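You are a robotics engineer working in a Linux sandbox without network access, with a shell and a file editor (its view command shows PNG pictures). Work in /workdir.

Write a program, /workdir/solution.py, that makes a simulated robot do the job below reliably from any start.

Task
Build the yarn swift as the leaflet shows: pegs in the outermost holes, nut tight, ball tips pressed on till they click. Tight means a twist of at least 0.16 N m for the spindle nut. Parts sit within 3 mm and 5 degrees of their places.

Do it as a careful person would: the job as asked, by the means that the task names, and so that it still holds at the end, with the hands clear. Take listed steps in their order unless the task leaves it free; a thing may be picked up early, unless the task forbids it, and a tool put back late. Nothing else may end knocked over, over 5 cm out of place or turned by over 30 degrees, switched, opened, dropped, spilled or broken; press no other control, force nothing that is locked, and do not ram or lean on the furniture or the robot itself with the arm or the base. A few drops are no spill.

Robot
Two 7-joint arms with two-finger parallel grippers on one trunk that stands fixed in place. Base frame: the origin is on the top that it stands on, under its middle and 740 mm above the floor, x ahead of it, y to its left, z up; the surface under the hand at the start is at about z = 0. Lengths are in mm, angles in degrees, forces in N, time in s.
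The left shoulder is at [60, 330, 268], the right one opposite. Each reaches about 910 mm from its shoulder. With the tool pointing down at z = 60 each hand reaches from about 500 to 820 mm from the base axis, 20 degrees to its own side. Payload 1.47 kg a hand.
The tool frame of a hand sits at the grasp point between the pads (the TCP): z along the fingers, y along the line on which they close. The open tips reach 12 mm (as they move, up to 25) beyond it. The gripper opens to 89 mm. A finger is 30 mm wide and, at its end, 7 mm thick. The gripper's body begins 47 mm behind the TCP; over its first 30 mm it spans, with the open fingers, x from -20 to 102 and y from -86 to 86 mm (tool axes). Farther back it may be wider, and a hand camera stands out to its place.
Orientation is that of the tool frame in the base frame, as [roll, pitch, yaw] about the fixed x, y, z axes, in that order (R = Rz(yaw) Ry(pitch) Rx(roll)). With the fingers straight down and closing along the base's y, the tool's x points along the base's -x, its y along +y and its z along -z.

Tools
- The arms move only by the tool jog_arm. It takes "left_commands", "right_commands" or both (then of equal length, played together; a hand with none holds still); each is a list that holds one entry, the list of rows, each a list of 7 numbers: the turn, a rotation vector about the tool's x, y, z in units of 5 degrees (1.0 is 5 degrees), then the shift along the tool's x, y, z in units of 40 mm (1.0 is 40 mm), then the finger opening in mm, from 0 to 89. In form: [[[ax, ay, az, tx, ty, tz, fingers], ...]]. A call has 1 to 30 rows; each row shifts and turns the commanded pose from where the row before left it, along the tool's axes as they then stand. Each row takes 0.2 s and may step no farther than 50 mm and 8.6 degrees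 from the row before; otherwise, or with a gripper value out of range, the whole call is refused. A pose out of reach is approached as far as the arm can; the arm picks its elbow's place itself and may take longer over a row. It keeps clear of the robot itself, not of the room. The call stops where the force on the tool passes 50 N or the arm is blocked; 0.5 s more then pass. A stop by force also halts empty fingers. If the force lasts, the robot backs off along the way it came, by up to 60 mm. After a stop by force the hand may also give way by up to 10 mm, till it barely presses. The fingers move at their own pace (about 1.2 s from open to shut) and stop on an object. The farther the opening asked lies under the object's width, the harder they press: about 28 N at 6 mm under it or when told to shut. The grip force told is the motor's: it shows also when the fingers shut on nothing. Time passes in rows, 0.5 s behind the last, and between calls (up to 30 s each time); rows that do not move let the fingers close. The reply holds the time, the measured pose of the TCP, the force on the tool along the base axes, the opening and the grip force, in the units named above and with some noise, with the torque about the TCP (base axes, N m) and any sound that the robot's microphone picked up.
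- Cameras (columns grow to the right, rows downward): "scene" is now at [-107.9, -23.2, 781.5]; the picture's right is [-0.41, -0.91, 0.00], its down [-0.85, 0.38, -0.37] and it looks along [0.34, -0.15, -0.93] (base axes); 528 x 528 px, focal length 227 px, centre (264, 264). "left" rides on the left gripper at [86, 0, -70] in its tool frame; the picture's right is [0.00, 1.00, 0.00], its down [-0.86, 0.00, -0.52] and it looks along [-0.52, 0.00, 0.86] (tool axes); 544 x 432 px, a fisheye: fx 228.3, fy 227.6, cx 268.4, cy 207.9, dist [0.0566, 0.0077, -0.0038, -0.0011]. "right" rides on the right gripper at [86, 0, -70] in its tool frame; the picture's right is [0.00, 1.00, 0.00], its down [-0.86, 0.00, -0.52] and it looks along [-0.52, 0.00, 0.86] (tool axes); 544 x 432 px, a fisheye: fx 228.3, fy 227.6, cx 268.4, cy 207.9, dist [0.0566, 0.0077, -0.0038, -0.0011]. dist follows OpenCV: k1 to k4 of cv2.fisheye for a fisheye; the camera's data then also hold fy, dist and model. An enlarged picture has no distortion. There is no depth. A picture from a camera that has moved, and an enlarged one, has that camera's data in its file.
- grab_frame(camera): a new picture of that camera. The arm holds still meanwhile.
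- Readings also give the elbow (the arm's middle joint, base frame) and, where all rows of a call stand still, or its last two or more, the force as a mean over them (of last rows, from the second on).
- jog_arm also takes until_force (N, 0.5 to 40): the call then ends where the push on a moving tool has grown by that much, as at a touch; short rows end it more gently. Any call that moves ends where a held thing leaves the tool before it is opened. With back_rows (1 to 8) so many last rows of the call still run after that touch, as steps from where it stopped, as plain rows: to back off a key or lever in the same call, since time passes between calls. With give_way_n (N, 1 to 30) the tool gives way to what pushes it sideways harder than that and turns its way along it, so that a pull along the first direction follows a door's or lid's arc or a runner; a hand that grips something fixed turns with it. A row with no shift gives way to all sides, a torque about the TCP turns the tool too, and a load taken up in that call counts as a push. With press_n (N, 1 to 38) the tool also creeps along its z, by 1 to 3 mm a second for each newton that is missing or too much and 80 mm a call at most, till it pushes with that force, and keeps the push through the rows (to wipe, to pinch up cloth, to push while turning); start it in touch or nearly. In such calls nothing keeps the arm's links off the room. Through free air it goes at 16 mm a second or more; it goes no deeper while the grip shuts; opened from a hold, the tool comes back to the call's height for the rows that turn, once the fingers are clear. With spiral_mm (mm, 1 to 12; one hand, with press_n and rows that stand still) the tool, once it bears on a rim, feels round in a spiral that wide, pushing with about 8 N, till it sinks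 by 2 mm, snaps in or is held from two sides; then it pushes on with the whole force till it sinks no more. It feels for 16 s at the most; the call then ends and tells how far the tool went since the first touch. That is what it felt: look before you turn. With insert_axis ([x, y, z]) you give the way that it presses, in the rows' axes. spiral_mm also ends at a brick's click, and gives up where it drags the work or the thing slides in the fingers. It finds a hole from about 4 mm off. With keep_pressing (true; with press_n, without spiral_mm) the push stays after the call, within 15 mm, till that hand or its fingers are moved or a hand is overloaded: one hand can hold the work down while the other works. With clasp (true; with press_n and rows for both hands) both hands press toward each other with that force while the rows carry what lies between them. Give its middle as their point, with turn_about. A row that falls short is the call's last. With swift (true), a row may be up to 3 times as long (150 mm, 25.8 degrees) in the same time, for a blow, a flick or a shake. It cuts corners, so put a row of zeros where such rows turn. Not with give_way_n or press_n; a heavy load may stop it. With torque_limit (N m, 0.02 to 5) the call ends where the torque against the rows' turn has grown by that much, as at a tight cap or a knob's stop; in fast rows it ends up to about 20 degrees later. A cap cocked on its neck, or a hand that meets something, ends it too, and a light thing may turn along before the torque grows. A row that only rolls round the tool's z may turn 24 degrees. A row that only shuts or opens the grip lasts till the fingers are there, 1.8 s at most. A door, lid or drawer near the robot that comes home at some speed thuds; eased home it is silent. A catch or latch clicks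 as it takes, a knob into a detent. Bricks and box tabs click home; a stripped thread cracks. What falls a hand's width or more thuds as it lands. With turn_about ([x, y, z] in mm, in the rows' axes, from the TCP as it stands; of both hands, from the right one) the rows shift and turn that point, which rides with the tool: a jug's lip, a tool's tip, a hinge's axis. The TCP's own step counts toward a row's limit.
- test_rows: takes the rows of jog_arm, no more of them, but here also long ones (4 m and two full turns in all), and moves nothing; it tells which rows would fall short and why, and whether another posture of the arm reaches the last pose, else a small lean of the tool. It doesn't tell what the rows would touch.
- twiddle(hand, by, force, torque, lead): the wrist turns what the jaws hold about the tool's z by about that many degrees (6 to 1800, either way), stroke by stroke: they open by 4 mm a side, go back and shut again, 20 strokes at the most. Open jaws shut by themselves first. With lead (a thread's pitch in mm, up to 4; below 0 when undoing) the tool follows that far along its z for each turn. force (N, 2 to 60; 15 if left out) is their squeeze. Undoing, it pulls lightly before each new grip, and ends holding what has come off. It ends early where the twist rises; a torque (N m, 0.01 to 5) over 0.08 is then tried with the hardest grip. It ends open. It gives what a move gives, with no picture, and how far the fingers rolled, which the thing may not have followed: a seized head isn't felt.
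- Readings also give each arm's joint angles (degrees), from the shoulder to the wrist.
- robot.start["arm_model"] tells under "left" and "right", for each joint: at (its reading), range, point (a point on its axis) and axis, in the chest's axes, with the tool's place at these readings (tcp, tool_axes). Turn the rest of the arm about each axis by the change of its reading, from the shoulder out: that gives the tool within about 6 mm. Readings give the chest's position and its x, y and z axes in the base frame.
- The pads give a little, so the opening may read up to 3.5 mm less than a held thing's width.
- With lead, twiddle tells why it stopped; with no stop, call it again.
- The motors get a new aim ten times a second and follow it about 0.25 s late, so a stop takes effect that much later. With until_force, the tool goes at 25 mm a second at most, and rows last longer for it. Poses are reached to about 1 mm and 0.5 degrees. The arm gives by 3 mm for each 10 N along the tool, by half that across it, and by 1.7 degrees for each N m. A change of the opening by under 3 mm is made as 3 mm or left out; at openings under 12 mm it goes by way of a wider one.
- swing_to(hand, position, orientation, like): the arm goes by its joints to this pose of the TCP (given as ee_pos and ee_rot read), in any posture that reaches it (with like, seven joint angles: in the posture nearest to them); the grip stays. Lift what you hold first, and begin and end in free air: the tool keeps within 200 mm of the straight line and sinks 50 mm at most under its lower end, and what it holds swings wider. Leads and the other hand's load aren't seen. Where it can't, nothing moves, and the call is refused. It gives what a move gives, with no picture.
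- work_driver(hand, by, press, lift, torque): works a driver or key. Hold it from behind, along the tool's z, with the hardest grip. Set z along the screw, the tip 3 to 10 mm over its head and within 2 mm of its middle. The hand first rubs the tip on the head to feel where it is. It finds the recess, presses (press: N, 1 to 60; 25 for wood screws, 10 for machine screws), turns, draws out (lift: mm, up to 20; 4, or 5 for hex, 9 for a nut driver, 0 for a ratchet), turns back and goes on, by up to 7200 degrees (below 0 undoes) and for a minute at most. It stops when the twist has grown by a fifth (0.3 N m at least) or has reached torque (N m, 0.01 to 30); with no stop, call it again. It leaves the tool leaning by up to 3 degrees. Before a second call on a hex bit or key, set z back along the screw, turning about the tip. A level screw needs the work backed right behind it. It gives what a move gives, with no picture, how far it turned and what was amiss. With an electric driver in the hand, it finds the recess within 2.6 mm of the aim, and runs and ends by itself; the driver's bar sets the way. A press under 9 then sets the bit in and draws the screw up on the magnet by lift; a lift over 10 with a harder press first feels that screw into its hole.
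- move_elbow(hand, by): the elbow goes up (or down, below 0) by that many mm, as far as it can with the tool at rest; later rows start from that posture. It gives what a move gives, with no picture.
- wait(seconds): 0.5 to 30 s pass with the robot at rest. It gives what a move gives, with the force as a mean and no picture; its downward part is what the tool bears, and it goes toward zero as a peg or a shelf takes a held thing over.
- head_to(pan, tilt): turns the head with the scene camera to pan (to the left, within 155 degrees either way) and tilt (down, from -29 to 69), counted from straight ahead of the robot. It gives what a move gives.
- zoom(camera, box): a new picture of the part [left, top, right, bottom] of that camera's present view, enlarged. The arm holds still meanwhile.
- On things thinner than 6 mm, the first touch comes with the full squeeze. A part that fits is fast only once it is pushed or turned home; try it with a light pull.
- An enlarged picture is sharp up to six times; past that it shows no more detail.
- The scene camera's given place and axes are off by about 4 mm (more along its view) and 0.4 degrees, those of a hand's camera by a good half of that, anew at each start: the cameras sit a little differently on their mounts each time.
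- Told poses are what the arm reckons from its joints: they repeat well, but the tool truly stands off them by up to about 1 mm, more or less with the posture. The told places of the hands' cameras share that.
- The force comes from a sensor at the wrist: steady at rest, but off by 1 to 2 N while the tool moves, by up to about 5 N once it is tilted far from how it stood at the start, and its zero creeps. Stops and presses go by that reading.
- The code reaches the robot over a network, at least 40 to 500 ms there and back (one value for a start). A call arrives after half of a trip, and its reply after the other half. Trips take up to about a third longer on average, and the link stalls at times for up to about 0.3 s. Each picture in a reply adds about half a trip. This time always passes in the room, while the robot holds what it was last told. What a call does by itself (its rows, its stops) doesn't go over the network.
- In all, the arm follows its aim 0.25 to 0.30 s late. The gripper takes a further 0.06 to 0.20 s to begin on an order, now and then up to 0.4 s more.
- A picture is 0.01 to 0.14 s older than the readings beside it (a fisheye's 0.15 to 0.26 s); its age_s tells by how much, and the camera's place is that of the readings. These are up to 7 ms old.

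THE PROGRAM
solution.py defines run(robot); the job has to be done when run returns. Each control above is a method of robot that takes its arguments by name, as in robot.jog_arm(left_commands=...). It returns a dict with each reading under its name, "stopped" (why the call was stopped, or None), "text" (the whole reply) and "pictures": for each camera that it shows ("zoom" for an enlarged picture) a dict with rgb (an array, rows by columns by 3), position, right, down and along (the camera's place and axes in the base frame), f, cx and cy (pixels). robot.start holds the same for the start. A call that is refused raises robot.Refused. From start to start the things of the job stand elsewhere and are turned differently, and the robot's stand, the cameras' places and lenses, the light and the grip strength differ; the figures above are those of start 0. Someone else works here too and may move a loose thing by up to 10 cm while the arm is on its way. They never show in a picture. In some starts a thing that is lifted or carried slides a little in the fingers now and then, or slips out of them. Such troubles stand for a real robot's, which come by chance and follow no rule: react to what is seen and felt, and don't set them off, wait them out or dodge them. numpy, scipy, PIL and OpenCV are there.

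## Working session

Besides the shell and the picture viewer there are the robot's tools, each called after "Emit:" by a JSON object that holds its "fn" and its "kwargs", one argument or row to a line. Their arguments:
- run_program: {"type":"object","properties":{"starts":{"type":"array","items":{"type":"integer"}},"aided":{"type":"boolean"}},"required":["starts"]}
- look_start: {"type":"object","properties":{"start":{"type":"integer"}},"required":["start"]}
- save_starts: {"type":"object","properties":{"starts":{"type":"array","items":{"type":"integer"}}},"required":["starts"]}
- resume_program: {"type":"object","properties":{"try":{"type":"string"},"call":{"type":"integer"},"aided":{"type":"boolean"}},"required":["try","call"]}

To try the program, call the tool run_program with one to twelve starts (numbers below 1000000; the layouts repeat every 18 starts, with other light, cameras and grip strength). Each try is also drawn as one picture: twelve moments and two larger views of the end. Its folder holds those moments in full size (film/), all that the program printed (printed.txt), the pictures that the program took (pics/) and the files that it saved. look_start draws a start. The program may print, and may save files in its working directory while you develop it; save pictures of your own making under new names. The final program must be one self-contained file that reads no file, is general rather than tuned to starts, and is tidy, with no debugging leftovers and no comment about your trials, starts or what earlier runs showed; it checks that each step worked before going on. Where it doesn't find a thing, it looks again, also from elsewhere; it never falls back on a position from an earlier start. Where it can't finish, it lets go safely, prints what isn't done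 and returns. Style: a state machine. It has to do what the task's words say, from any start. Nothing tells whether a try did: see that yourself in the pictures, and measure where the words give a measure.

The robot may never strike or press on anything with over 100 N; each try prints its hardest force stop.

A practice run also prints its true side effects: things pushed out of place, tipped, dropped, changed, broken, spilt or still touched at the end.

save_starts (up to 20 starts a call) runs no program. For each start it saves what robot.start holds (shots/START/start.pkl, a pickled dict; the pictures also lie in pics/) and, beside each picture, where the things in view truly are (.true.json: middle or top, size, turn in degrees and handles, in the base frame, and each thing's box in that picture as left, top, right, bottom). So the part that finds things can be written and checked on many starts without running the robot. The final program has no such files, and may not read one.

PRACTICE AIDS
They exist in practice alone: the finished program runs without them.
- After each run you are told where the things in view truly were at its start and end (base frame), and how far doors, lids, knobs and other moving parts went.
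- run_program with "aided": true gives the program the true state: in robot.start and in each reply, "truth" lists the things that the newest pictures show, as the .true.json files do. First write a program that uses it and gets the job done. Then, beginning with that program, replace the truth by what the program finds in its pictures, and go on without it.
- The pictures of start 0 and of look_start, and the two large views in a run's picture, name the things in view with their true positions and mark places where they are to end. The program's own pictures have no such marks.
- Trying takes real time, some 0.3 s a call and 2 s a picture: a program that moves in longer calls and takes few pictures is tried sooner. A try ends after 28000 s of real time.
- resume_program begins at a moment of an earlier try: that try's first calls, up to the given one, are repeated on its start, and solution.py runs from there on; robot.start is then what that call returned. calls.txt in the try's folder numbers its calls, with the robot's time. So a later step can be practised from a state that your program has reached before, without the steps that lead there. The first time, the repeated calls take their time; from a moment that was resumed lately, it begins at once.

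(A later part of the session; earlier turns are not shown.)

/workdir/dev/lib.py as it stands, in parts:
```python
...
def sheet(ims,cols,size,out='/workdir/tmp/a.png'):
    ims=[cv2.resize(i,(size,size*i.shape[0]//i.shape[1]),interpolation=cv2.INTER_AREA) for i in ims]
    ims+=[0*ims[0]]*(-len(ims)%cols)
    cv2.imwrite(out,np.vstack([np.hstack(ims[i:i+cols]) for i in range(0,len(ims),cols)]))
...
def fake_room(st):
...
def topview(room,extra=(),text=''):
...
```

```bash
cd /workdir && cat dev/build.py dev/trailer.py dev/lib.py dev/lg.sh dev/fits.py; echo ------; cat tmp/e.py tmp/common.py tmp/det.py tmp/reh.py
```

```text
import sys,glob,re,base64,zlib
# build.py final | dev [rundir call [experiment.py]]
src=''.join(open(f).read() for f in sorted(glob.glob('/workdir/src/*.py')))
if sys.argv[1]!='final':
    states=re.findall(r'    def (\w+)\(self\):',src[src.index('# -- states'):])
    states=[s for s in states if s not in('seat_pose',)]
    res=None
    if len(sys.argv)>2:
        c=int(sys.argv[3]); res=(c,base64.b64encode(zlib.compress(open(glob.glob(f'/workdir/runs/{sys.argv[2]}*/state_{c:04d}.pkl')[0],'rb').read())).decode())
    src+=f'\n_STATES={states}\n_RESUME={res!r}\n'+open('/workdir/dev/trailer.py').read()
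    if len(sys.argv)>4: src+=open(sys.argv[4]).read()
compile(src,'solution.py','exec'); open('/workdir/solution.py','w').write(src)


# ======== development wrapper
import builtins, pickle, io, base64, zlib, time, traceback, os
np.set_printoptions(precision=1, suppress=True, linewidth=200)
_log = open('log.txt', 'w')
def log(*a): builtins.print(*a, file=_log, flush=True)
def print(*a): log('PRINT', *a); builtins.print(*a)
_G = globals(); _N = {'calls': 0, 'fits': 0, 'sheet': []}
class _Proxy:
    def __init__(s, r): s._r = r; s.start = r.start; s.Refused = r.Refused
    def __getattr__(s, name):
        def f(**k):
            _N['calls'] += 1
            h = k.get('hand') or k.get('camera') or ('left' if 'left_commands' in k else 'right')
            try: o = getattr(s._r, name)(**k)
            except s.Refused as e: log(' ', _N['calls'], name, 'REFUSED', e); raise
            if name in ('zoom', 'grab_frame'): return o
            ex = {a: b for a, b in k.items() if 'commands' not in a and a not in ('hand', 'position', 'orientation', 'like')}
            g = lambda w: np.array(o[h + '_' + w])
            txt = [l for l in o['text'].split('\n') if l.strip() and not l.startswith(('left_', 'right_', 'chest', 'head pan', 'time_s', 'right joints', 'left joints'))]
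            log(' ', _N['calls'], '%.0fs' % o['time_s'], name[:5], h[0], len(k[h + '_commands'][0]) if name == 'jog_arm' else '', ex or '', g('ee_pos'), g('ee_rot'), 'F', g('contact_force'), 'T', (g('ft_torque') * 100).round().astype(int), 'w', g('width'), g('finger_force'), *[t[:22] if 'changed by as much' in t else t for t in txt])
            return o
        return f
class _P(pickle.Pickler):
    def persistent_id(s, o):
        if isinstance(o, _Proxy): return 'robot'
        if isinstance(o, type) and _G.get(o.__name__) is o: return o.__name__
class _U(pickle.Unpickler):
    def persistent_load(s, i): return s.robot if i == 'robot' else _G[i]
def _draw(p, solids, pose, text):
    im = p.rgb.astype(np.uint8)[..., ::-1].copy()
    for u in Trace(p, solids, pose).pixels: cv2.circle(im, tuple(int(v * 16) for v in u), 24, (0, 255, 0), -1, cv2.LINE_AA, 4)
    cv2.putText(im, text, (4, 28), 0, .9, (0, 255, 255), 2); return im
_fit = fit
def fit(pictures, solids, guess, spread, search, **k):
    r = _fit(pictures, solids, guess, spread, search, **k); _N['fits'] += 1
    who = traceback.extract_stack()[-2].name
    if who.startswith('<'): who = traceback.extract_stack()[-3].name
    log('  fit', _N['fits'], who, 'sup %.2f' % r.support, 'n', len(r.traces[0].points), 'at', place_of(r.pose), 'd', place_of(inv(guess) @ r.pose), turn_between(guess, r.pose))
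    cv2.imwrite('fit_%03d.jpg' % _N['fits'], _draw(pictures[0], solids, r.pose, '%d %s %.2f' % (_N['fits'], who, r.support)))
    _FITS.append((_N['fits'], _N['calls'], [(p.told, p.pose, p.gripper) for p in pictures], guess, r.pose, spread, search, [(type(x).__name__, tuple(x)) for x in solids])); pickle.dump(_FITS, open('fits.pkl', 'wb'))
    return r
_FITS = []
_shows = shows
def shows(*a):
    r = _shows(*a); log('  shows %.2f' % r); return r
_fit_mount = fit_mount
def fit_mount(*a):
    m, p = _fit_mount(*a); log('  mount', place_of(m), (turn_between(np.eye(4), m) * 10), 'body', place_of(p), yaw_of(p)); return m, p
def _wrap(name):
    f = getattr(Job, name)
    def g(self):
        if not _N.get('depth'):
            b = io.BytesIO(); _P(b).dump((self, name)); open('state_%04d.pkl' % _N['calls'], 'wb').write(b.getvalue())
        log('STATE', name, 'call', _N['calls'], 'built', len(self.built), self.part.name if self.part else '')
        try: return f(self)
        except Trouble as t: log('TROUBLE', t); raise
    g.__name__ = name; setattr(Job, name, g)
import inspect, re
for _n in _STATES: _wrap(_n)
_run = run
def run(robot):
    r = _Proxy(robot)
    try:
        if _RESUME:
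            u = _U(io.BytesIO(zlib.decompress(base64.b64decode(_RESUME[1])))); u.robot = r; job, name = u.load(); _N['calls'] = _RESUME[0]
            if 'experiment' in _G: return experiment(job, name)
            if hasattr(job, 'run'): return job.run(getattr(job, name))
            state = getattr(job, name)
            while state: state = state()
        else: _run(r)
    except Exception:
        log(traceback.format_exc()); builtins.print(traceback.format_exc()[-400:])
import glob, json, sys, time, pickle, os
for _f in sorted(glob.glob('/workdir/src/*.py')): exec(compile(open(_f).read(), _f, 'exec'))
np.set_printoptions(precision=2, suppress=True, linewidth=160)
def load(f):
    c=json.load(open(f[:-4]+'.json'))
    for k in ('position','right','down','along','dist'):
        if k in c: c[k]=np.array(c[k],float)
    c['rgb']=cv2.imread(f)[...,::-1].copy(); return c
def pic(run,i,mount=np.eye(4)): return Picture(load(glob.glob(f'/workdir/runs/{run}*/pics/{i:03d}_*.png')[0]),mount)
def draw(p,solids,pose,text=''):
    im=p.rgb.astype(np.uint8)[...,::-1].copy(); t=Trace(p,solids,pose)
    for u in t.pixels: cv2.circle(im,tuple(int(v*16) for v in u),22,(0,255,0),-1,cv2.LINE_AA,4)
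    cv2.putText(im,text,(4,22),0,.7,(0,255,255),2); return im
def sheet(ims,cols,size,out='/workdir/tmp/a.png'):
    ims=[cv2.resize(i,(size,size*i.shape[0]//i.shape[1]),interpolation=cv2.INTER_AREA) for i in ims]
    ims+=[0*ims[0]]*(-len(ims)%cols)
    cv2.imwrite(out,np.vstack([np.hstack(ims[i:i+cols]) for i in range(0,len(ims),cols)]))
class FakeRobot:
    class Refused(Exception): pass
    def __init__(s,st): s.start=pickle.load(open(f'/workdir/shots/{st}/start.pkl','rb'))
def fake_room(st):
    r=FakeRobot(st); rd={k:v for k,v in r.start.items() if k!='pictures'}
    hands=[Hand(r,n,rd) for n in('left','right')]; room=Room(hands)
    room.table_sides=pickle.load(open('/workdir/tmp/sides.pkl','rb'))[st]
    L=pickle.load(open('/workdir/tmp/layouts.pkl','rb'))[st]
    for k,v in L.items():
        v=sorted(v,key=lambda p:p[1,3]); names={'foot':['base','foot'],'arm':['lower arm','upper arm']}.get(k,[k]*4)
        room.parts+=[Part(n,p) for n,p in zip(names,v)]
    room.parts+=[Part('peg',L['rack'][0]@frame((x,0,22))) for x in RACK_PLACES]
    return room
def topview(room,extra=(),text=''):
    im=np.full((300,620,3),255,np.uint8); y0=room.table_sides[1]+60
    def px(p): return (int((y0-p[1])*.4),int((650-p[0])*.4))
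    def box(o,c):
        h=np.array(o.half,float)
        if h[0]==0: cv2.circle(im,px(place_of(o.pose)),int(o.radius*.4),c,1)
        else: cv2.polylines(im,[cv2.convexHull(np.array([px(carry(o.pose,h*[a,b,d])) for a in(-1,1) for b in(-1,1) for d in(-1,1)]))],True,c,1)
    for o in room.walls()+MAST+room.columns(): box(o,(0,0,0))
    for p in room.parts:
        for o in obstacles_of(p.name,p.pose): box(o,(0,0,200) if p.name=='ball' else (150,80,0))
    for n,p in extra:
        for o in obstacles_of(n,p): box(o,(0,160,0))
    cv2.putText(im,text,(4,18),0,.55,(0,0,0),1); return im
def state(run,call):
    G=globals()
    class U(pickle.Unpickler):
        def persistent_load(s,i): return None if i=='robot' else G[i]
    return U(open(glob.glob(f'/workdir/runs/{run}*/state_{call:04d}.pkl')[0],'rb')).load()[0]
def logged(run,n):
    """picture, solids, guess, result of a logged fit"""
    d=glob.glob(f'/workdir/runs/{run}*')[0]
    rec=[r for r in pickle.load(open(d+'/fits.pkl','rb')) if r[0]==n][0]; told,pose,gr=rec[2][0]
    best=None
    for f in glob.glob(d+'/pics/*zoom.json'):
        c=json.load(open(f)); e=norm(np.array(c['position'])-place_of(told))+norm(np.array(c['along'])-told[:3,2])*50
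        if e<.5:
            P=Picture(load(f[:-5]+'.png'),inv(told)@pose,gr); k=(abs(P.project(carry(rec[4],[0,0,np.mean([s[1][0] if s[0]=='Drum' else 10 for s in rec[7]])]))-272).max())
            if best is None or k<best[0]: best=(k,P)
    return best[1],[globals()[a](*b) for a,b in rec[7]],rec[3],rec[4]
from scipy.spatial import cKDTree
def dims(factory,views,free=None):
    """views: (picture, pose, free axes 'xyz')"""
    d=np.array(factory.__defaults__,float); d0=d.copy(); poses=[v[1] for v in views]
    for it in range(7):
        T=[]
        for k,(P,_,ax) in enumerate(views):
            r=fit([P],factory(*d),poses[k],[5*('x' in ax),5*('y' in ax),5*('z' in ax),0,0,0],(3*('x' in ax),3*('y' in ax),0) if it==0 else (0,0,0)); poses[k]=r.pose
            t=Trace(P,factory(*d),r.pose); t.snap(P.slopes(1.3),1.4 if it<3 else .6); T.append(t)
        def res(v):
            out=[]
            for k,(P,_,ax) in enumerate(views):
                t=T[k]; X=poses[k]@frame(v[len(d)+3*k:][:3]*[a in ax for a in 'xyz']); eye=carry(inv(X),place_of(P.pose))
                pts,tg=(np.vstack(a) for a in zip(*(e for s in factory(*v[:len(d)]) for e in s.edges(eye))))
                _,j=cKDTree(pts).query(t.points); pts,tg=pts[j],tg[j]
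                u=P.project(carry(X,pts)); n=unit((P.project(carry(X,pts+.1*tg))-u)[:,::-1]*[1,-1]); n*=np.sign(np.sum(n*t.normals,1))[:,None]
                out.append(t.weights*np.sum((u-t.edges)*n,1)/t.scale)
            return np.concatenate(out)
        v=np.r_[d,np.zeros(3*len(views))]; r=res(v); J=np.clip(np.stack([(res(v+1e-3*e)-r)/1e-3 for e in np.eye(len(v))],1),-4,4); w=1/(1+(r/.3)**2)
        v=v-np.linalg.solve(J.T@(w[:,None]*J)+.3*np.eye(len(v)),J.T@(w*r)); d=v[:len(d)]
        poses=[X@frame(v[len(d)+3*k:][:3]) for k,X in enumerate(poses)]
    print(factory.__name__,dict(zip(factory.__code__.co_varnames,d.round(2).tolist())))
    ims=[]
    for (P,G,ax),X in zip(views,poses):
        r=fit([P],factory(*d),X,[5,5,5,0,0,0],(0,0,0)); print('  ',place_of(X),place_of(inv(G)@X),'free',place_of(inv(X)@r.pose),'%.2f'%r.support); ims.append(draw(P,factory(*d),X))
    return ims
#!/bin/bash
# lg.sh run [from-pattern]
sed 's/  */ /g; s/\[ /[/g; s/ \]/]/g; s/until_force/uf/; s/jog_a/j/' /workdir/runs/$1/log.txt | grep -v "^ File\|^ ~\|^ state\|^ try\|^ else\|^ raise\|^Traceback\|^ while" | cut -c1-${2:-220}
import sys,glob,cv2,numpy as np
# fits.py run cols size ids...
d=glob.glob(f'/workdir/runs/{sys.argv[1]}')[0]; cols,size=int(sys.argv[2]),int(sys.argv[3]); fs=sorted(glob.glob(d+'/fit_*.jpg'))
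sel=[]
for a in sys.argv[4:]:
    lo,_,hi=a.partition('-'); sel+=range(int(lo),int(hi or lo)+1)
if sel: fs=[f for f in fs if int(f[-7:-4]) in sel]
ims=[cv2.resize(cv2.imread(f),(size,size),interpolation=cv2.INTER_AREA) for f in fs]; ims+=[0*ims[0]]*(-len(ims)%cols)
cv2.imwrite('/workdir/tmp/a.png',np.vstack([np.hstack(ims[i:i+cols]) for i in range(0,len(ims),cols)]))
------

def sync(job, call):
    h = job.hands[0]; h.readings.update({k: v for k, v in h.robot.start.items() if k != 'pictures'}); _N['calls'] = call
    for h in job.hands: h.aim = h.pose
def watch(job):
    L = job.hands[0]
    job.room.travel(L, downward(np.array([347,-35,115.])+flat(160)*170,160,40))
def see(job, t='', z=125):
    p = job.hands[0].look(np.array([340, -55, z]), 110 if z < 150 else 70); cv2.imwrite('side_%03d.jpg' % _N['calls'], p.rgb[::-1, ::-1, ::-1].astype(np.uint8)); log('SEE', _N['calls'], t)
def rocker(job):
    hub = place_of(job.built[4].pose); out = unit((place_of(job.target) - hub) * [1, 1, 0]); pivot = hub + out * 10
    return lambda a: frame(pivot) @ nudge([0, 0, 0, *(np.cross(UP, out) * a)]) @ frame(-pivot)
def experiment(job, name):
    sync(job, 299); hand = job.hand; hand.opening = 26
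    job.part.pose = job.target; job.part.fitted = True; job.built.append(job.part); hand.load = None
    STEPS[9] = STEPS[12]; job.troubles = 2; job.parked.add('left')
    job.room.obstacles = (lambda f: lambda h, without=(): [o for o in f(h, without) if not o.pad])(job.room.obstacles)
    def press_on(s):
        seat, rock = job.seat_pose(), rocker(job); log('seat', place_of(seat))
        hand.home_in(raised(seat, 14)); see(job, z=170)
        job.touch_down(raised(seat, 10), 1, 4); see(job, z=170)
        hand.jog([rock(a) @ raised(seat, 6) for a in np.linspace(0, 4.3, 10)])
        see(job, z=170); h = 6; rest = .6
        for k in range(20):
            F = hand.reading('contact_force')[2] - rest; a = 5 + .11 * F
            log('   F %.1f a %.1f h' % (F, a), place_of(inv(rock(a)) @ hand.pose) - place_of(seat))
            if F > 25: break
            hand.jog([rock(a) @ raised(seat, h - .7), rock(a) @ raised(seat, h - 1.4)]); h -= 1.4
            if k % 3 == 2: see(job, z=170)
        see(job, z=170)
        hand.jog([rock(a * s) @ raised(seat, h * max(2 * s - 1, 0)) for s in np.linspace(1, 0, 12)])
        hand.set_fingers(42); see(job, z=170)
        hand.move(raised(hand.aim, 50), 15); see(job, z=170)
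        p = hand.look(place_of(job.target), 40)
        fit([p], KINDS['ball'].solids, job.target, (3, 3, 0, 0, 0, 0), (4, 4, 0))
    Job.press_on = press_on; _wrap('press_on'); Job.park = lambda s, h: None
    Room.obstacles = (lambda f: lambda s, h, without=(): [o for o in f(s, h, without) if not o.pad])(Room.obstacles); del job.room.obstacles
    L = job.hands[0]; L.move(downward(np.array([347,-35,165.])+flat(160)*170,160,45), 20)
    job.run(job.choose)

def sync(job, call):
    h = job.hands[0]; h.readings.update({k: v for k, v in h.robot.start.items() if k != 'pictures'}); _N['calls'] = call
    for h in job.hands: h.aim = h.pose
def watch(job):
    L = job.hands[0]
    job.room.travel(L, downward(np.array([347,-35,115.])+flat(160)*170,160,40))
def see(job, t='', z=125):
    p = job.hands[0].look(np.array([340, -55, z]), 110); cv2.imwrite('side_%03d.jpg' % _N['calls'], p.rgb[::-1, ::-1, ::-1].astype(np.uint8)); log('SEE', _N['calls'], t)
def rocker(job):
    hub = place_of(job.built[4].pose); out = unit((place_of(job.target) - hub) * [1, 1, 0]); pivot = hub + out * 10
    return lambda a: frame(pivot) @ nudge([0, 0, 0, *(np.cross(UP, out) * a)]) @ frame(-pivot)
exec(open('dev/lib.py').read())
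N=dict(foot=2,arm=2,rack=1,leaflet=1,spacer=1,washer=2,nut=1,ball=4)
out={}
for st in range(18):
    t=time.time()
    fs=sorted(glob.glob(glob.glob(f'runs/0[01][09]_start{st}')[0]+'/pics/*zoom.png'))[:3]
    ps=[Picture(load(f)) for f in fs]; s=f'{st}:'; out[st]={}
    for k,n in N.items():
        al=sorted([f for p in ps for f in sight(p,k,n+1)],key=lambda f:-f.score); keep=[]
        for f in al:
            if all(np.any(abs(carry(inv(g.pose),place_of(f.pose))[:2])>.7*np.array([PATCHES[k].length,PATCHES[k].width or PATCHES[k].length])) for g in keep): keep.append(f)
        s+=f' {k[:2]} '+' '.join('%d'%(100*f.score) for f in keep[:n])+('|%d'%(100*keep[n].score) if len(keep)>n else '')
        out[st][k]=[f.pose for f in keep[:n]]
    print(s,'%.1f'%(time.time()-t))
pickle.dump(out,open('tmp/layouts.pkl','wb'))
exec(open('dev/lib.py').read())
import copy
def park(room,h):
    for az in ((60,30,0) if h.name=='left' else (-60,-30,0)):
        P=downward(h.chain.shoulder*[1,1,0]+flat(az)*250+UP*580,az); q,ok=h.chain.inverse(P)
        if ok[0] and room.clearance(h,q,room.walls(),gripper_balls(89))[0]>25: break
    h.readings[h.name+'_joint angles']=q[0]
for st in map(int,sys.argv[1:]):
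  room=fake_room(st); base=room.named('base')[0]
  for h in room.hands: park(room,h)
  hand=min(room.hands,key=lambda h:norm(h.chain.shoulder-place_of(base.pose))); other=[h for h in room.hands if h is not hand][0]
  parts0=room.parts
  for n,(site,sc) in enumerate(rank_sites(room,hand)):
    if n>5: break
    room.parts=copy.deepcopy(parts0); t=time.time(); s=''; good=True
    for step in STEPS:
        T=site@step.place; c=[p for p in room.named(step.name) if not p.fitted]
        r=best_move(room,hand,c,T)
        if r: p,m=r; s+=f' {step.name[0]}{m.score:.0f}'
        else:
            p=c[0]; b=[x for x in room.parts if x.fitted and norm(place_of(x.pose)[:2]-place_of(T)[:2])<10]
            put=max(ease(room,hand,T@turns_of(p.name)@h,rise_over(p.name,T),room.obstacles(hand,without=b+[p]),GRIPS[p.name].width+14)[0].max() for h,_ in holds_of(p.name))
            s+=f' {step.name[0]}'+('R' if put>-99 and not p.kind.length else 'X'); good&=s[-1]=='R'
        p.pose,p.fitted=T,True
    print(st,place_of(site)[:2].round(),'%.0f sc%.0f'%(yaw_of(site),sc),s,'%.0fs'%(time.time()-t)); room.parts=parts0
    if good: break
```

```bash
cd /workdir && time python3 tmp/det.py 2>&1 | cut -c1-330
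```

```text
0: fo 95 94|56 ar 98 93|27 ra 80|69 le 99|44 sp 92|42 wa 99 99|65 nu 98|38 ba 97 93 93 87|16 7.8
1: fo 98 94|56 ar 98 98|44 ra 90|67 le 99|52 sp 99|42 wa 99 99|80 nu 96|38 ba 99 95 92 90|19 7.2
2: fo 99 99|54 ar 99 99|28 ra 93|77 le 93|63 sp 99|52 wa 99 99|60 nu 97|39 ba 99 99 99 90 7.1
3: fo 92 91|57 ar 99 98|39 ra 90|68 le 99|45 sp 96|40 wa 99 99|63 nu 96|41 ba 98 97 96 92|20 7.6
4: fo 99 98|58 ar 99 95|32 ra 67|61 le 99|43 sp 99|51 wa 99 99|68 nu 98|41 ba 98 96 92 76|15 6.8
5: fo 98 98|53 ar 99 91|36 ra 93|70 le 99|46 sp 80|45 wa 99 99|73 nu 96|37 ba 99 97 95 83|19 7.3
6: fo 99 98|57 ar 99 98|31 ra 86|63 le 82|74 sp 99|47 wa 99 99|75 nu 99|39 ba 97 97 92 87 6.4
7: fo 99 97|57 ar 99 93|28 ra 90|83 le 99|44 sp 99|38 wa 99 99|67 nu 99|38 ba 97 97 96 96|16 7.0
8: fo 98 97|54 ar 99 98|38 ra 90|66 le 99|46 sp 99|44 wa 99 99|72 nu 99|40 ba 98 95 88 83|17 7.0
9: fo 99 96|47 ar 99 98|37 ra 92|74 le 99|44 sp 96|46 wa 99 99|67 nu 96|42 ba 97 96 94 91|21 7.0
10: fo 99 96|52 ar 98 95|30 ra 91|78 le 99|44 sp 99|50 wa 99 99|67 nu 96|42 ba 98 98 96 94 6.7
11: fo 96 95|54 ar 98 96|40 ra 91|65 le 99|46 sp 98|39 wa 99 99|73 nu 97|37 ba 98 95 94 89|18 6.8
12: fo 99 97|59 ar 98 97|27 ra 87|75 le 99|44 sp 99|51 wa 99 99|69 nu 92|40 ba 99 98 93 91|17 6.7
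13: fo 99 98|55 ar 98 96|33 ra 89|73 le 99|48 sp 99|43 wa 99 99|78 nu 93|37 ba 98 98 91 85|15 6.8
14: fo 94 93|53 ar 99 90|49 ra 93|68 le 99|46 sp 99|43 wa 99 99|89 nu 97|43 ba 99 99 95 91|21 7.1
15: fo 99 97|56 ar 99 98|27 ra 92|77 le 99|44 sp 99|57 wa 99 99|61 nu 94|42 ba 99 98 98 85|17 7.2
16: fo 93 92|60 ar 98 91|28 ra 89|66 le 99|43 sp 87|45 wa 99 99|63 nu 87|38 ba 94 92 91 89 7.5
17: fo 99 95|57 ar 98 90|44 ra 93|69 le 99|45 sp 99|47 wa 99 99|67 nu 94|41 ba 97 95 93 93|17 7.5
real	2m8.198s
user	2m19.556s
sys	0m4.630s
```

View /workdir/start0/pics/000_scene.png

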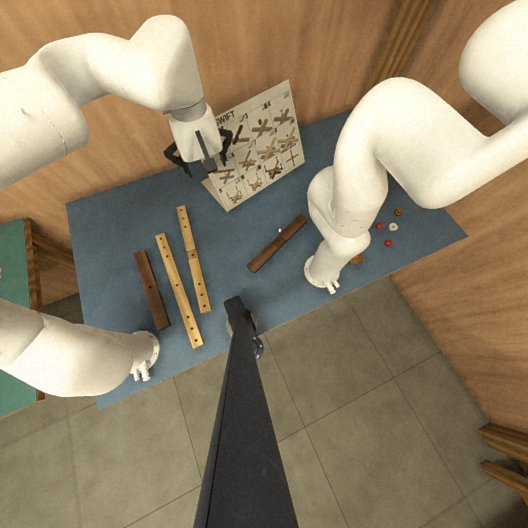

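```bash
cd /workdir && dev/lg.sh 027_start16 200 | tail -60; echo; echo ==========; dev/lg.sh 028_start16 200 | tail -75
```

```text
 271 604s swing l [179.2 537.7 199.8] [-180. 0. 59.8] F [-0.9 0.3 0.5] T [-5 -15 2] w 88.7 0.1
 272 607s swing l [354.1 360.2 162.9] [-158.8 18.3 -59.3] F [-1. 0.2 -0.1] T [-1 -17 -6] w 88.7 0.0
 273 609s swing l [186.7 22.5 115.2] [180. 39.9 159.9] F [-0.8 0.3 0.1] T [-2 -11 2] w 88.7 0.1
SEE 274 
 275 613s j r 13 {'uf': 4} [346.4 -34.2 169.6] [179.9 0.1 85.9] F [-0.1 -0.1 0.9] T [6 -1 2] w 13.9 27.9
 276 616s j r 10 [348.4 -27.5 155.] [-178.8 4. 85.8] F [-0.8 -0.6 2.2] T [-6 -6 2] w 13.9 27.7
SEE 277 
 F 1.6 a 4.5 h [-0.2 -0.3 12.]
 278 618s j r 2 [349. -27.9 152.9] [-178.8 4. 85.8] F [-0.6 -0.7 3.8] T [-8 -2 3] w 13.9 27.9
 F 3.2 a 4.7 h [0.3 -0.8 10.5]
 279 619s j r 2 [349.4 -27.2 150.7] [-178.7 4.5 85.8] F [-0.9 -0.6 4.6] T [-8 -6 2] w 13.9 28.0
 F 4.0 a 4.7 h [0.7 -0.1 8.6]
 280 620s j r 2 [349. -27.2 149.3] [-178.7 4.6 85.8] F [-0.9 -1.3 5.3] T [-7 -1 1] w 13.9 27.8
SEE 281 
 F 4.7 a 4.8 h [0.3 -0.1 7.5]
 282 622s j r 2 [349.5 -27.5 147.5] [-178.7 4.5 85.7] F [-0.4 -0.7 6.4] T [-10 -3 2] w 13.9 27.4
 F 5.8 a 4.9 h [0.8 -0.5 6.1]
 283 623s j r 2 [349.3 -27.5 145.3] [-178.7 4.5 85.8] F [-0.7 -1. 6.6] T [-9 0 3] w 13.9 27.7
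 F 6.0 a 5.0 h [0.7 -0.3 4.]
 284 625s j r 2 [348.6 -27.3 143.] [-178.8 4.5 85.8] F [-0.7 -0.7 6.8] T [-11 -4 2] w 13.9 28.2
SEE 285 
 F 6.2 a 5.0 h [0. 0. 1.7]
 286 626s j r 2 [348.6 -27.3 140.8] [-178.8 4.5 85.8] F [-0.7 -1. 6.7] T [-6 -4 2] w 13.9 27.9
 F 6.1 a 5.0 h [0.1 0.2 -0.5]
 287 628s j r 2 [348.9 -27.3 139.] [-178.8 4.5 85.8] F [-0.8 -1.3 6.7] T [-7 -5 3] w 13.9 28.5
 F 6.1 a 5.0 h [0.4 0.4 -2.3]
 288 629s j r 2 [349.3 -27. 137.7] [-178.7 4.5 85.7] F [-1.2 -1.1 8.1] T [-14 1 0] w 13.9 28.2
SEE 289 
 F 7.5 a 5.1 h [0.8 0.6 -3.]
 290 631s j r 2 [349.2 -27.1 136.8] [-178.8 4.4 85.8] F [-0.9 -1.2 10.1] T [-10 2 2] w 13.9 27.7
 F 9.5 a 5.3 h [0.6 0.2 -3.2]
 291 632s j r 2 [349.9 -26.8 135.6] [-178.7 4.7 85.7] F [-1.3 -1.9 13.] T [-14 5 1] w 13.9 27.9
 F 12.4 a 5.7 h [1.2 0.2 -3.3]
 292 634s j r 2 [350.4 -26.3 134.2] [-178.6 4.9 85.9] F [-0.8 -1.4 15.4] T [-9 8 2] w 13.9 28.5
SEE 293 
 F 14.8 a 5.9 h [1.6 0.5 -3.7]
SEE 294 
 295 638s j r 12 [346.3 -34.8 157.7] [179.9 0. 86.1] F [-0.1 1.2 0.5] T [2 -5 1] w 13.9 27.8
 296 639s j r 2 [346.3 -34.7 157.6] [179.9 0. 86.1] F [-0.4 0.1 0.4] T [-1 -4 1] w 25.7 0.0
SEE 297 
 298 642s j r 6 [345.8 -34.5 243.4] [179.8 0. 86.1] F [-0.8 -0.1 0.3] T [2 -11 1] w 25.7 0.1
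SEE 299 
 fit 1 experiment sup 0.71 n 226 at [346.2 -35.8 88.] d [-0.9 -0.1 0.] [0.1 0. -0.]

==========
 306 655s j r 6 {'uf': 8} [346. -573.2 35.9] [179.9 0. -45.] F [-0.8 0.3 0.6] T [-3 -11 2] w 41.7 0.1
 307 656s j r 1 [346. -573.4 38.6] [179.9 -0.1 -45.] F [-0.7 0.2 0.6] T [-1 -10 2] w 41.7 0.0
 308 657s j r 2 [345.8 -573.4 30.9] [179.9 -0.1 -45.] F [-0.6 0.1 0.8] T [0 -8 2] w 41.7 0.0
 309 659s j r 3 [345.8 -573.3 26.4] [179.9 0. -45.] F [-0.6 0. 0.7] T [1 -8 1] w 41.7 0.1
 310 660s j r 2 [345.9 -573.4 26.2] [179.9 -0.1 -45.] F [-0.6 -0.1 0.8] T [2 -8 2] w 26.9 27.7
 311 662s j r 6 [346.3 -573.7 49.9] [179.9 -0.1 -45.] F [-0.7 -0.3 0.5] T [6 -10 1] w 26.9 28.2
 312 664s j r 4 [345.8 -573.1 96.] [179.9 -0.1 -45.] F [-0.7 -0.1 0.5] T [4 -9 0] w 26.9 27.9
STATE bring call 312 built 9 ball
 313 666s swing r [499.8 -307.7 290.4] [179.8 0.2 -2.1] F [-0.6 0.2 0.7] T [-1 -9 1] w 26.9 27.7
 314 669s swing r [347. -35.1 265.6] [-179.9 -0.1 40.9] F [-0.6 -0.3 0.8] T [6 -9 0] w 26.9 28.6
 fit 2 measure_load sup 0.94 n 50 at [347.7 -35. 239.4] d [0.5 -0.4 -0.] [0. 0. 0.]
 fit 3 measure_load sup 0.92 n 49 at [347.1 -35.2 238.7] d [-0.1 -0.2 -0.7] [0. -0. 0.]
 fit 4 measure_seat sup 0.99 n 71 at [347. -33.1 88.] d [1.9 -0. 0.] [0. 0. 0.]
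STATE press_on call 316 built 9 ball
seat [346.3 -33.2 205.5]
 317 672s j r 2 [346.3 -34.6 227.3] [-179.9 -0.1 40.9] F [-0.9 -0.5 0.3] T [8 -10 1] w 26.9 27.8
 318 674s j r 2 [346.1 -33.2 219.6] [-179.9 -0.1 40.9] F [-0.6 -0.1 0.7] T [3 -9 2] w 26.9 27.7
SEE 319 
 320 677s j r 9 {'uf': 4} [346.2 -33.8 211.2] [-179.9 -0.1 40.9] F [-0.6 -0.1 1.] T [4 -9 2] w 26.9 27.7
SEE 321 
 322 680s j r 10 [349.5 -23.3 196.8] [177.8 3.9 40.7] F [-0.8 -0.3 1.2] T [6 -11 2] w 26.9 27.9
SEE 323 
 F 0.6 a 5.1 h [-0.7 -1.4 8.7]
 324 682s j r 2 [350.4 -21.9 193.2] [177.5 4.3 40.7] F [-0.5 -0.3 3.2] T [4 -7 2] w 26.9 28.2
 F 2.6 a 5.3 h [0.2 -0.3 6.]
 325 683s j r 2 [350.7 -21.3 192.2] [177.3 4.6 40.7] F [-0.9 -0.2 4.5] T [2 -12 2] w 26.9 27.6
 F 3.9 a 5.4 h [0.4 0.1 5.5]
 326 684s j r 2 [349.9 -21.6 190.5] [177.3 4.6 40.7] F [-0.6 -0.4 4.3] T [5 -9 1] w 26.9 28.0
SEE 327 
 F 3.7 a 5.4 h [-0.4 -0. 3.7]
 328 686s j r 2 [350.3 -21. 189.6] [177.3 4.5 40.8] F [-0.6 0.1 5.2] T [6 -11 2] w 26.9 27.7
 F 4.6 a 5.5 h [-0. 0.4 3.2]
 329 687s j r 2 [350.7 -20.9 188.6] [177.3 4.4 40.8] F [-1.1 0.1 6.8] T [5 -16 2] w 26.9 28.0
 F 6.2 a 5.7 h [0.3 0.2 2.8]
 330 689s j r 2 [351.1 -20.4 187.6] [177.1 4.6 40.8] F [-0.5 0. 8.] T [6 -9 2] w 26.9 28.1
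SEE 331 
 F 7.4 a 5.8 h [0.6 0.5 2.3]
 332 690s j r 2 [351.6 -20. 186.7] [177.2 4.5 40.8] F [-0.4 0.6 8.9] T [2 -9 2] w 26.9 27.7
 F 8.3 a 5.9 h [1.1 0.8 1.8]
 333 692s j r 2 [351.5 -19.5 185.4] [177.2 4.4 40.8] F [-0.7 -0.3 10.2] T [8 -14 2] w 26.9 28.3
 F 9.6 a 6.1 h [0.9 1.1 1.]
 334 693s j r 2 [351.8 -18.8 184.3] [177.2 4.3 40.8] F [-0.2 0.2 11.6] T [7 -9 2] w 26.9 27.8
SEE 335 
 F 11.0 a 6.2 h [1.1 1.6 0.5]
 336 695s j r 2 [351.5 -19.3 180.9] [176.8 4.8 40.8] F [-0.5 -0.1 9.5] T [6 -8 2] w 26.9 28.0 heard: snap
 F 8.9 a 6.0 h [1.1 1.9 -3.7]
 337 696s j r 2 [351.5 -19.3 181.] [176.8 4.8 40.8] F [-0.4 0. 9.1] T [7 -6 2] w 26.9 27.8
 F 8.5 a 5.9 h [1.1 2. -3.7]
 338 697s j r 2 [351.6 -19.6 180.2] [176.8 4.7 40.8] F [-0.4 0.7 11.] T [5 -9 2] w 26.9 28.1
SEE 339 
 F 10.4 a 6.1 h [1.1 1.3 -3.8]
 340 699s j r 2 [352. -18.9 179.4] [176.8 4.5 40.8] F [0. 1. 12.9] T [5 -8 2] w 26.9 27.8
 F 12.3 a 6.4 h [1.4 1.6 -3.8]
 341 700s j r 2 [352.2 -18.2 178.1] [176.8 4.5 40.8] F [-0.2 0.7 13.5] T [7 -11 5] w 26.9 27.3
 F 12.9 a 6.4 h [1.6 2.3 -4.8]
 342 702s j r 2 [352.1 -18.4 176.1] [176.9 5. 40.9] F [0. 0.3 13.3] T [9 -7 5] w 26.9 27.8
SEE 343 
 F 12.7 a 6.4 h [1.6 2.4 -6.9]
 344 703s j r 2 [351.9 -18.7 174.9] [176.9 4.9 41.] F [0.2 0.5 13.7] T [11 -6 6] w 26.9 27.9
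 F 13.1 a 6.4 h [1.4 2.1 -8.]
 345 705s j r 2 [351.9 -18.9 173.5] [176.9 5. 41.] F [0. 0.5 13.3] T [10 -8 5] w 26.4 27.6
 F 12.7 a 6.4 h [1.5 2.2 -9.6]
 346 706s j r 2 [352.2 -18.6 172.] [176.9 5. 41.] F [0. 0.4 13.] T [14 -8 6] w 26.0 28.4
SEE 347 
 F 12.4 a 6.4 h [1.8 2.7 -11.1]
 348 708s j r 2 [352.2 -19. 170.4] [176.9 4.9 41.] F [-0.4 0.6 13.] T [9 -12 7] w 26.0 27.1
 F 12.4 a 6.4 h [1.9 2.5 -12.8]
 349 709s j r 2 [352.1 -19.1 169.1] [176.9 4.9 41.] F [-0.2 0.8 13.1] T [6 -10 7] w 26.0 27.2
SEE 350 
 351 712s j r 12 [345.8 -33.1 205.] [-179.9 0.1 40.9] F [-0.8 -0.4 -0.1] T [5 -10 3] w 26.0 28.3
 352 714s j r 2 [345.7 -32.8 204.9] [-179.9 0.1 40.9] F [-0.7 -0.5 0.5] T [10 -9 2] w 41.7 0.1
SEE 353 
 354 716s j r 4 [345.7 -33.1 255.3] [-179.9 0.1 40.9] F [-0.4 -0.2 0.3] T [5 -5 2] w 41.7 0.1
SEE 355 
 fit 5 press_on sup 0.41 n 64 at [349.5 -27.8 179.3] d [5.8 -0.7 0.] [0. 0. 0.]
```

```bash
cd /workdir && python3 - <<'E'
exec(open('dev/lib.py').read())
ims=[topview(fake_room(s),text=str(s)) for s in range(18)]
sheet(ims,3,620)
E
```

```text
(no output)
```

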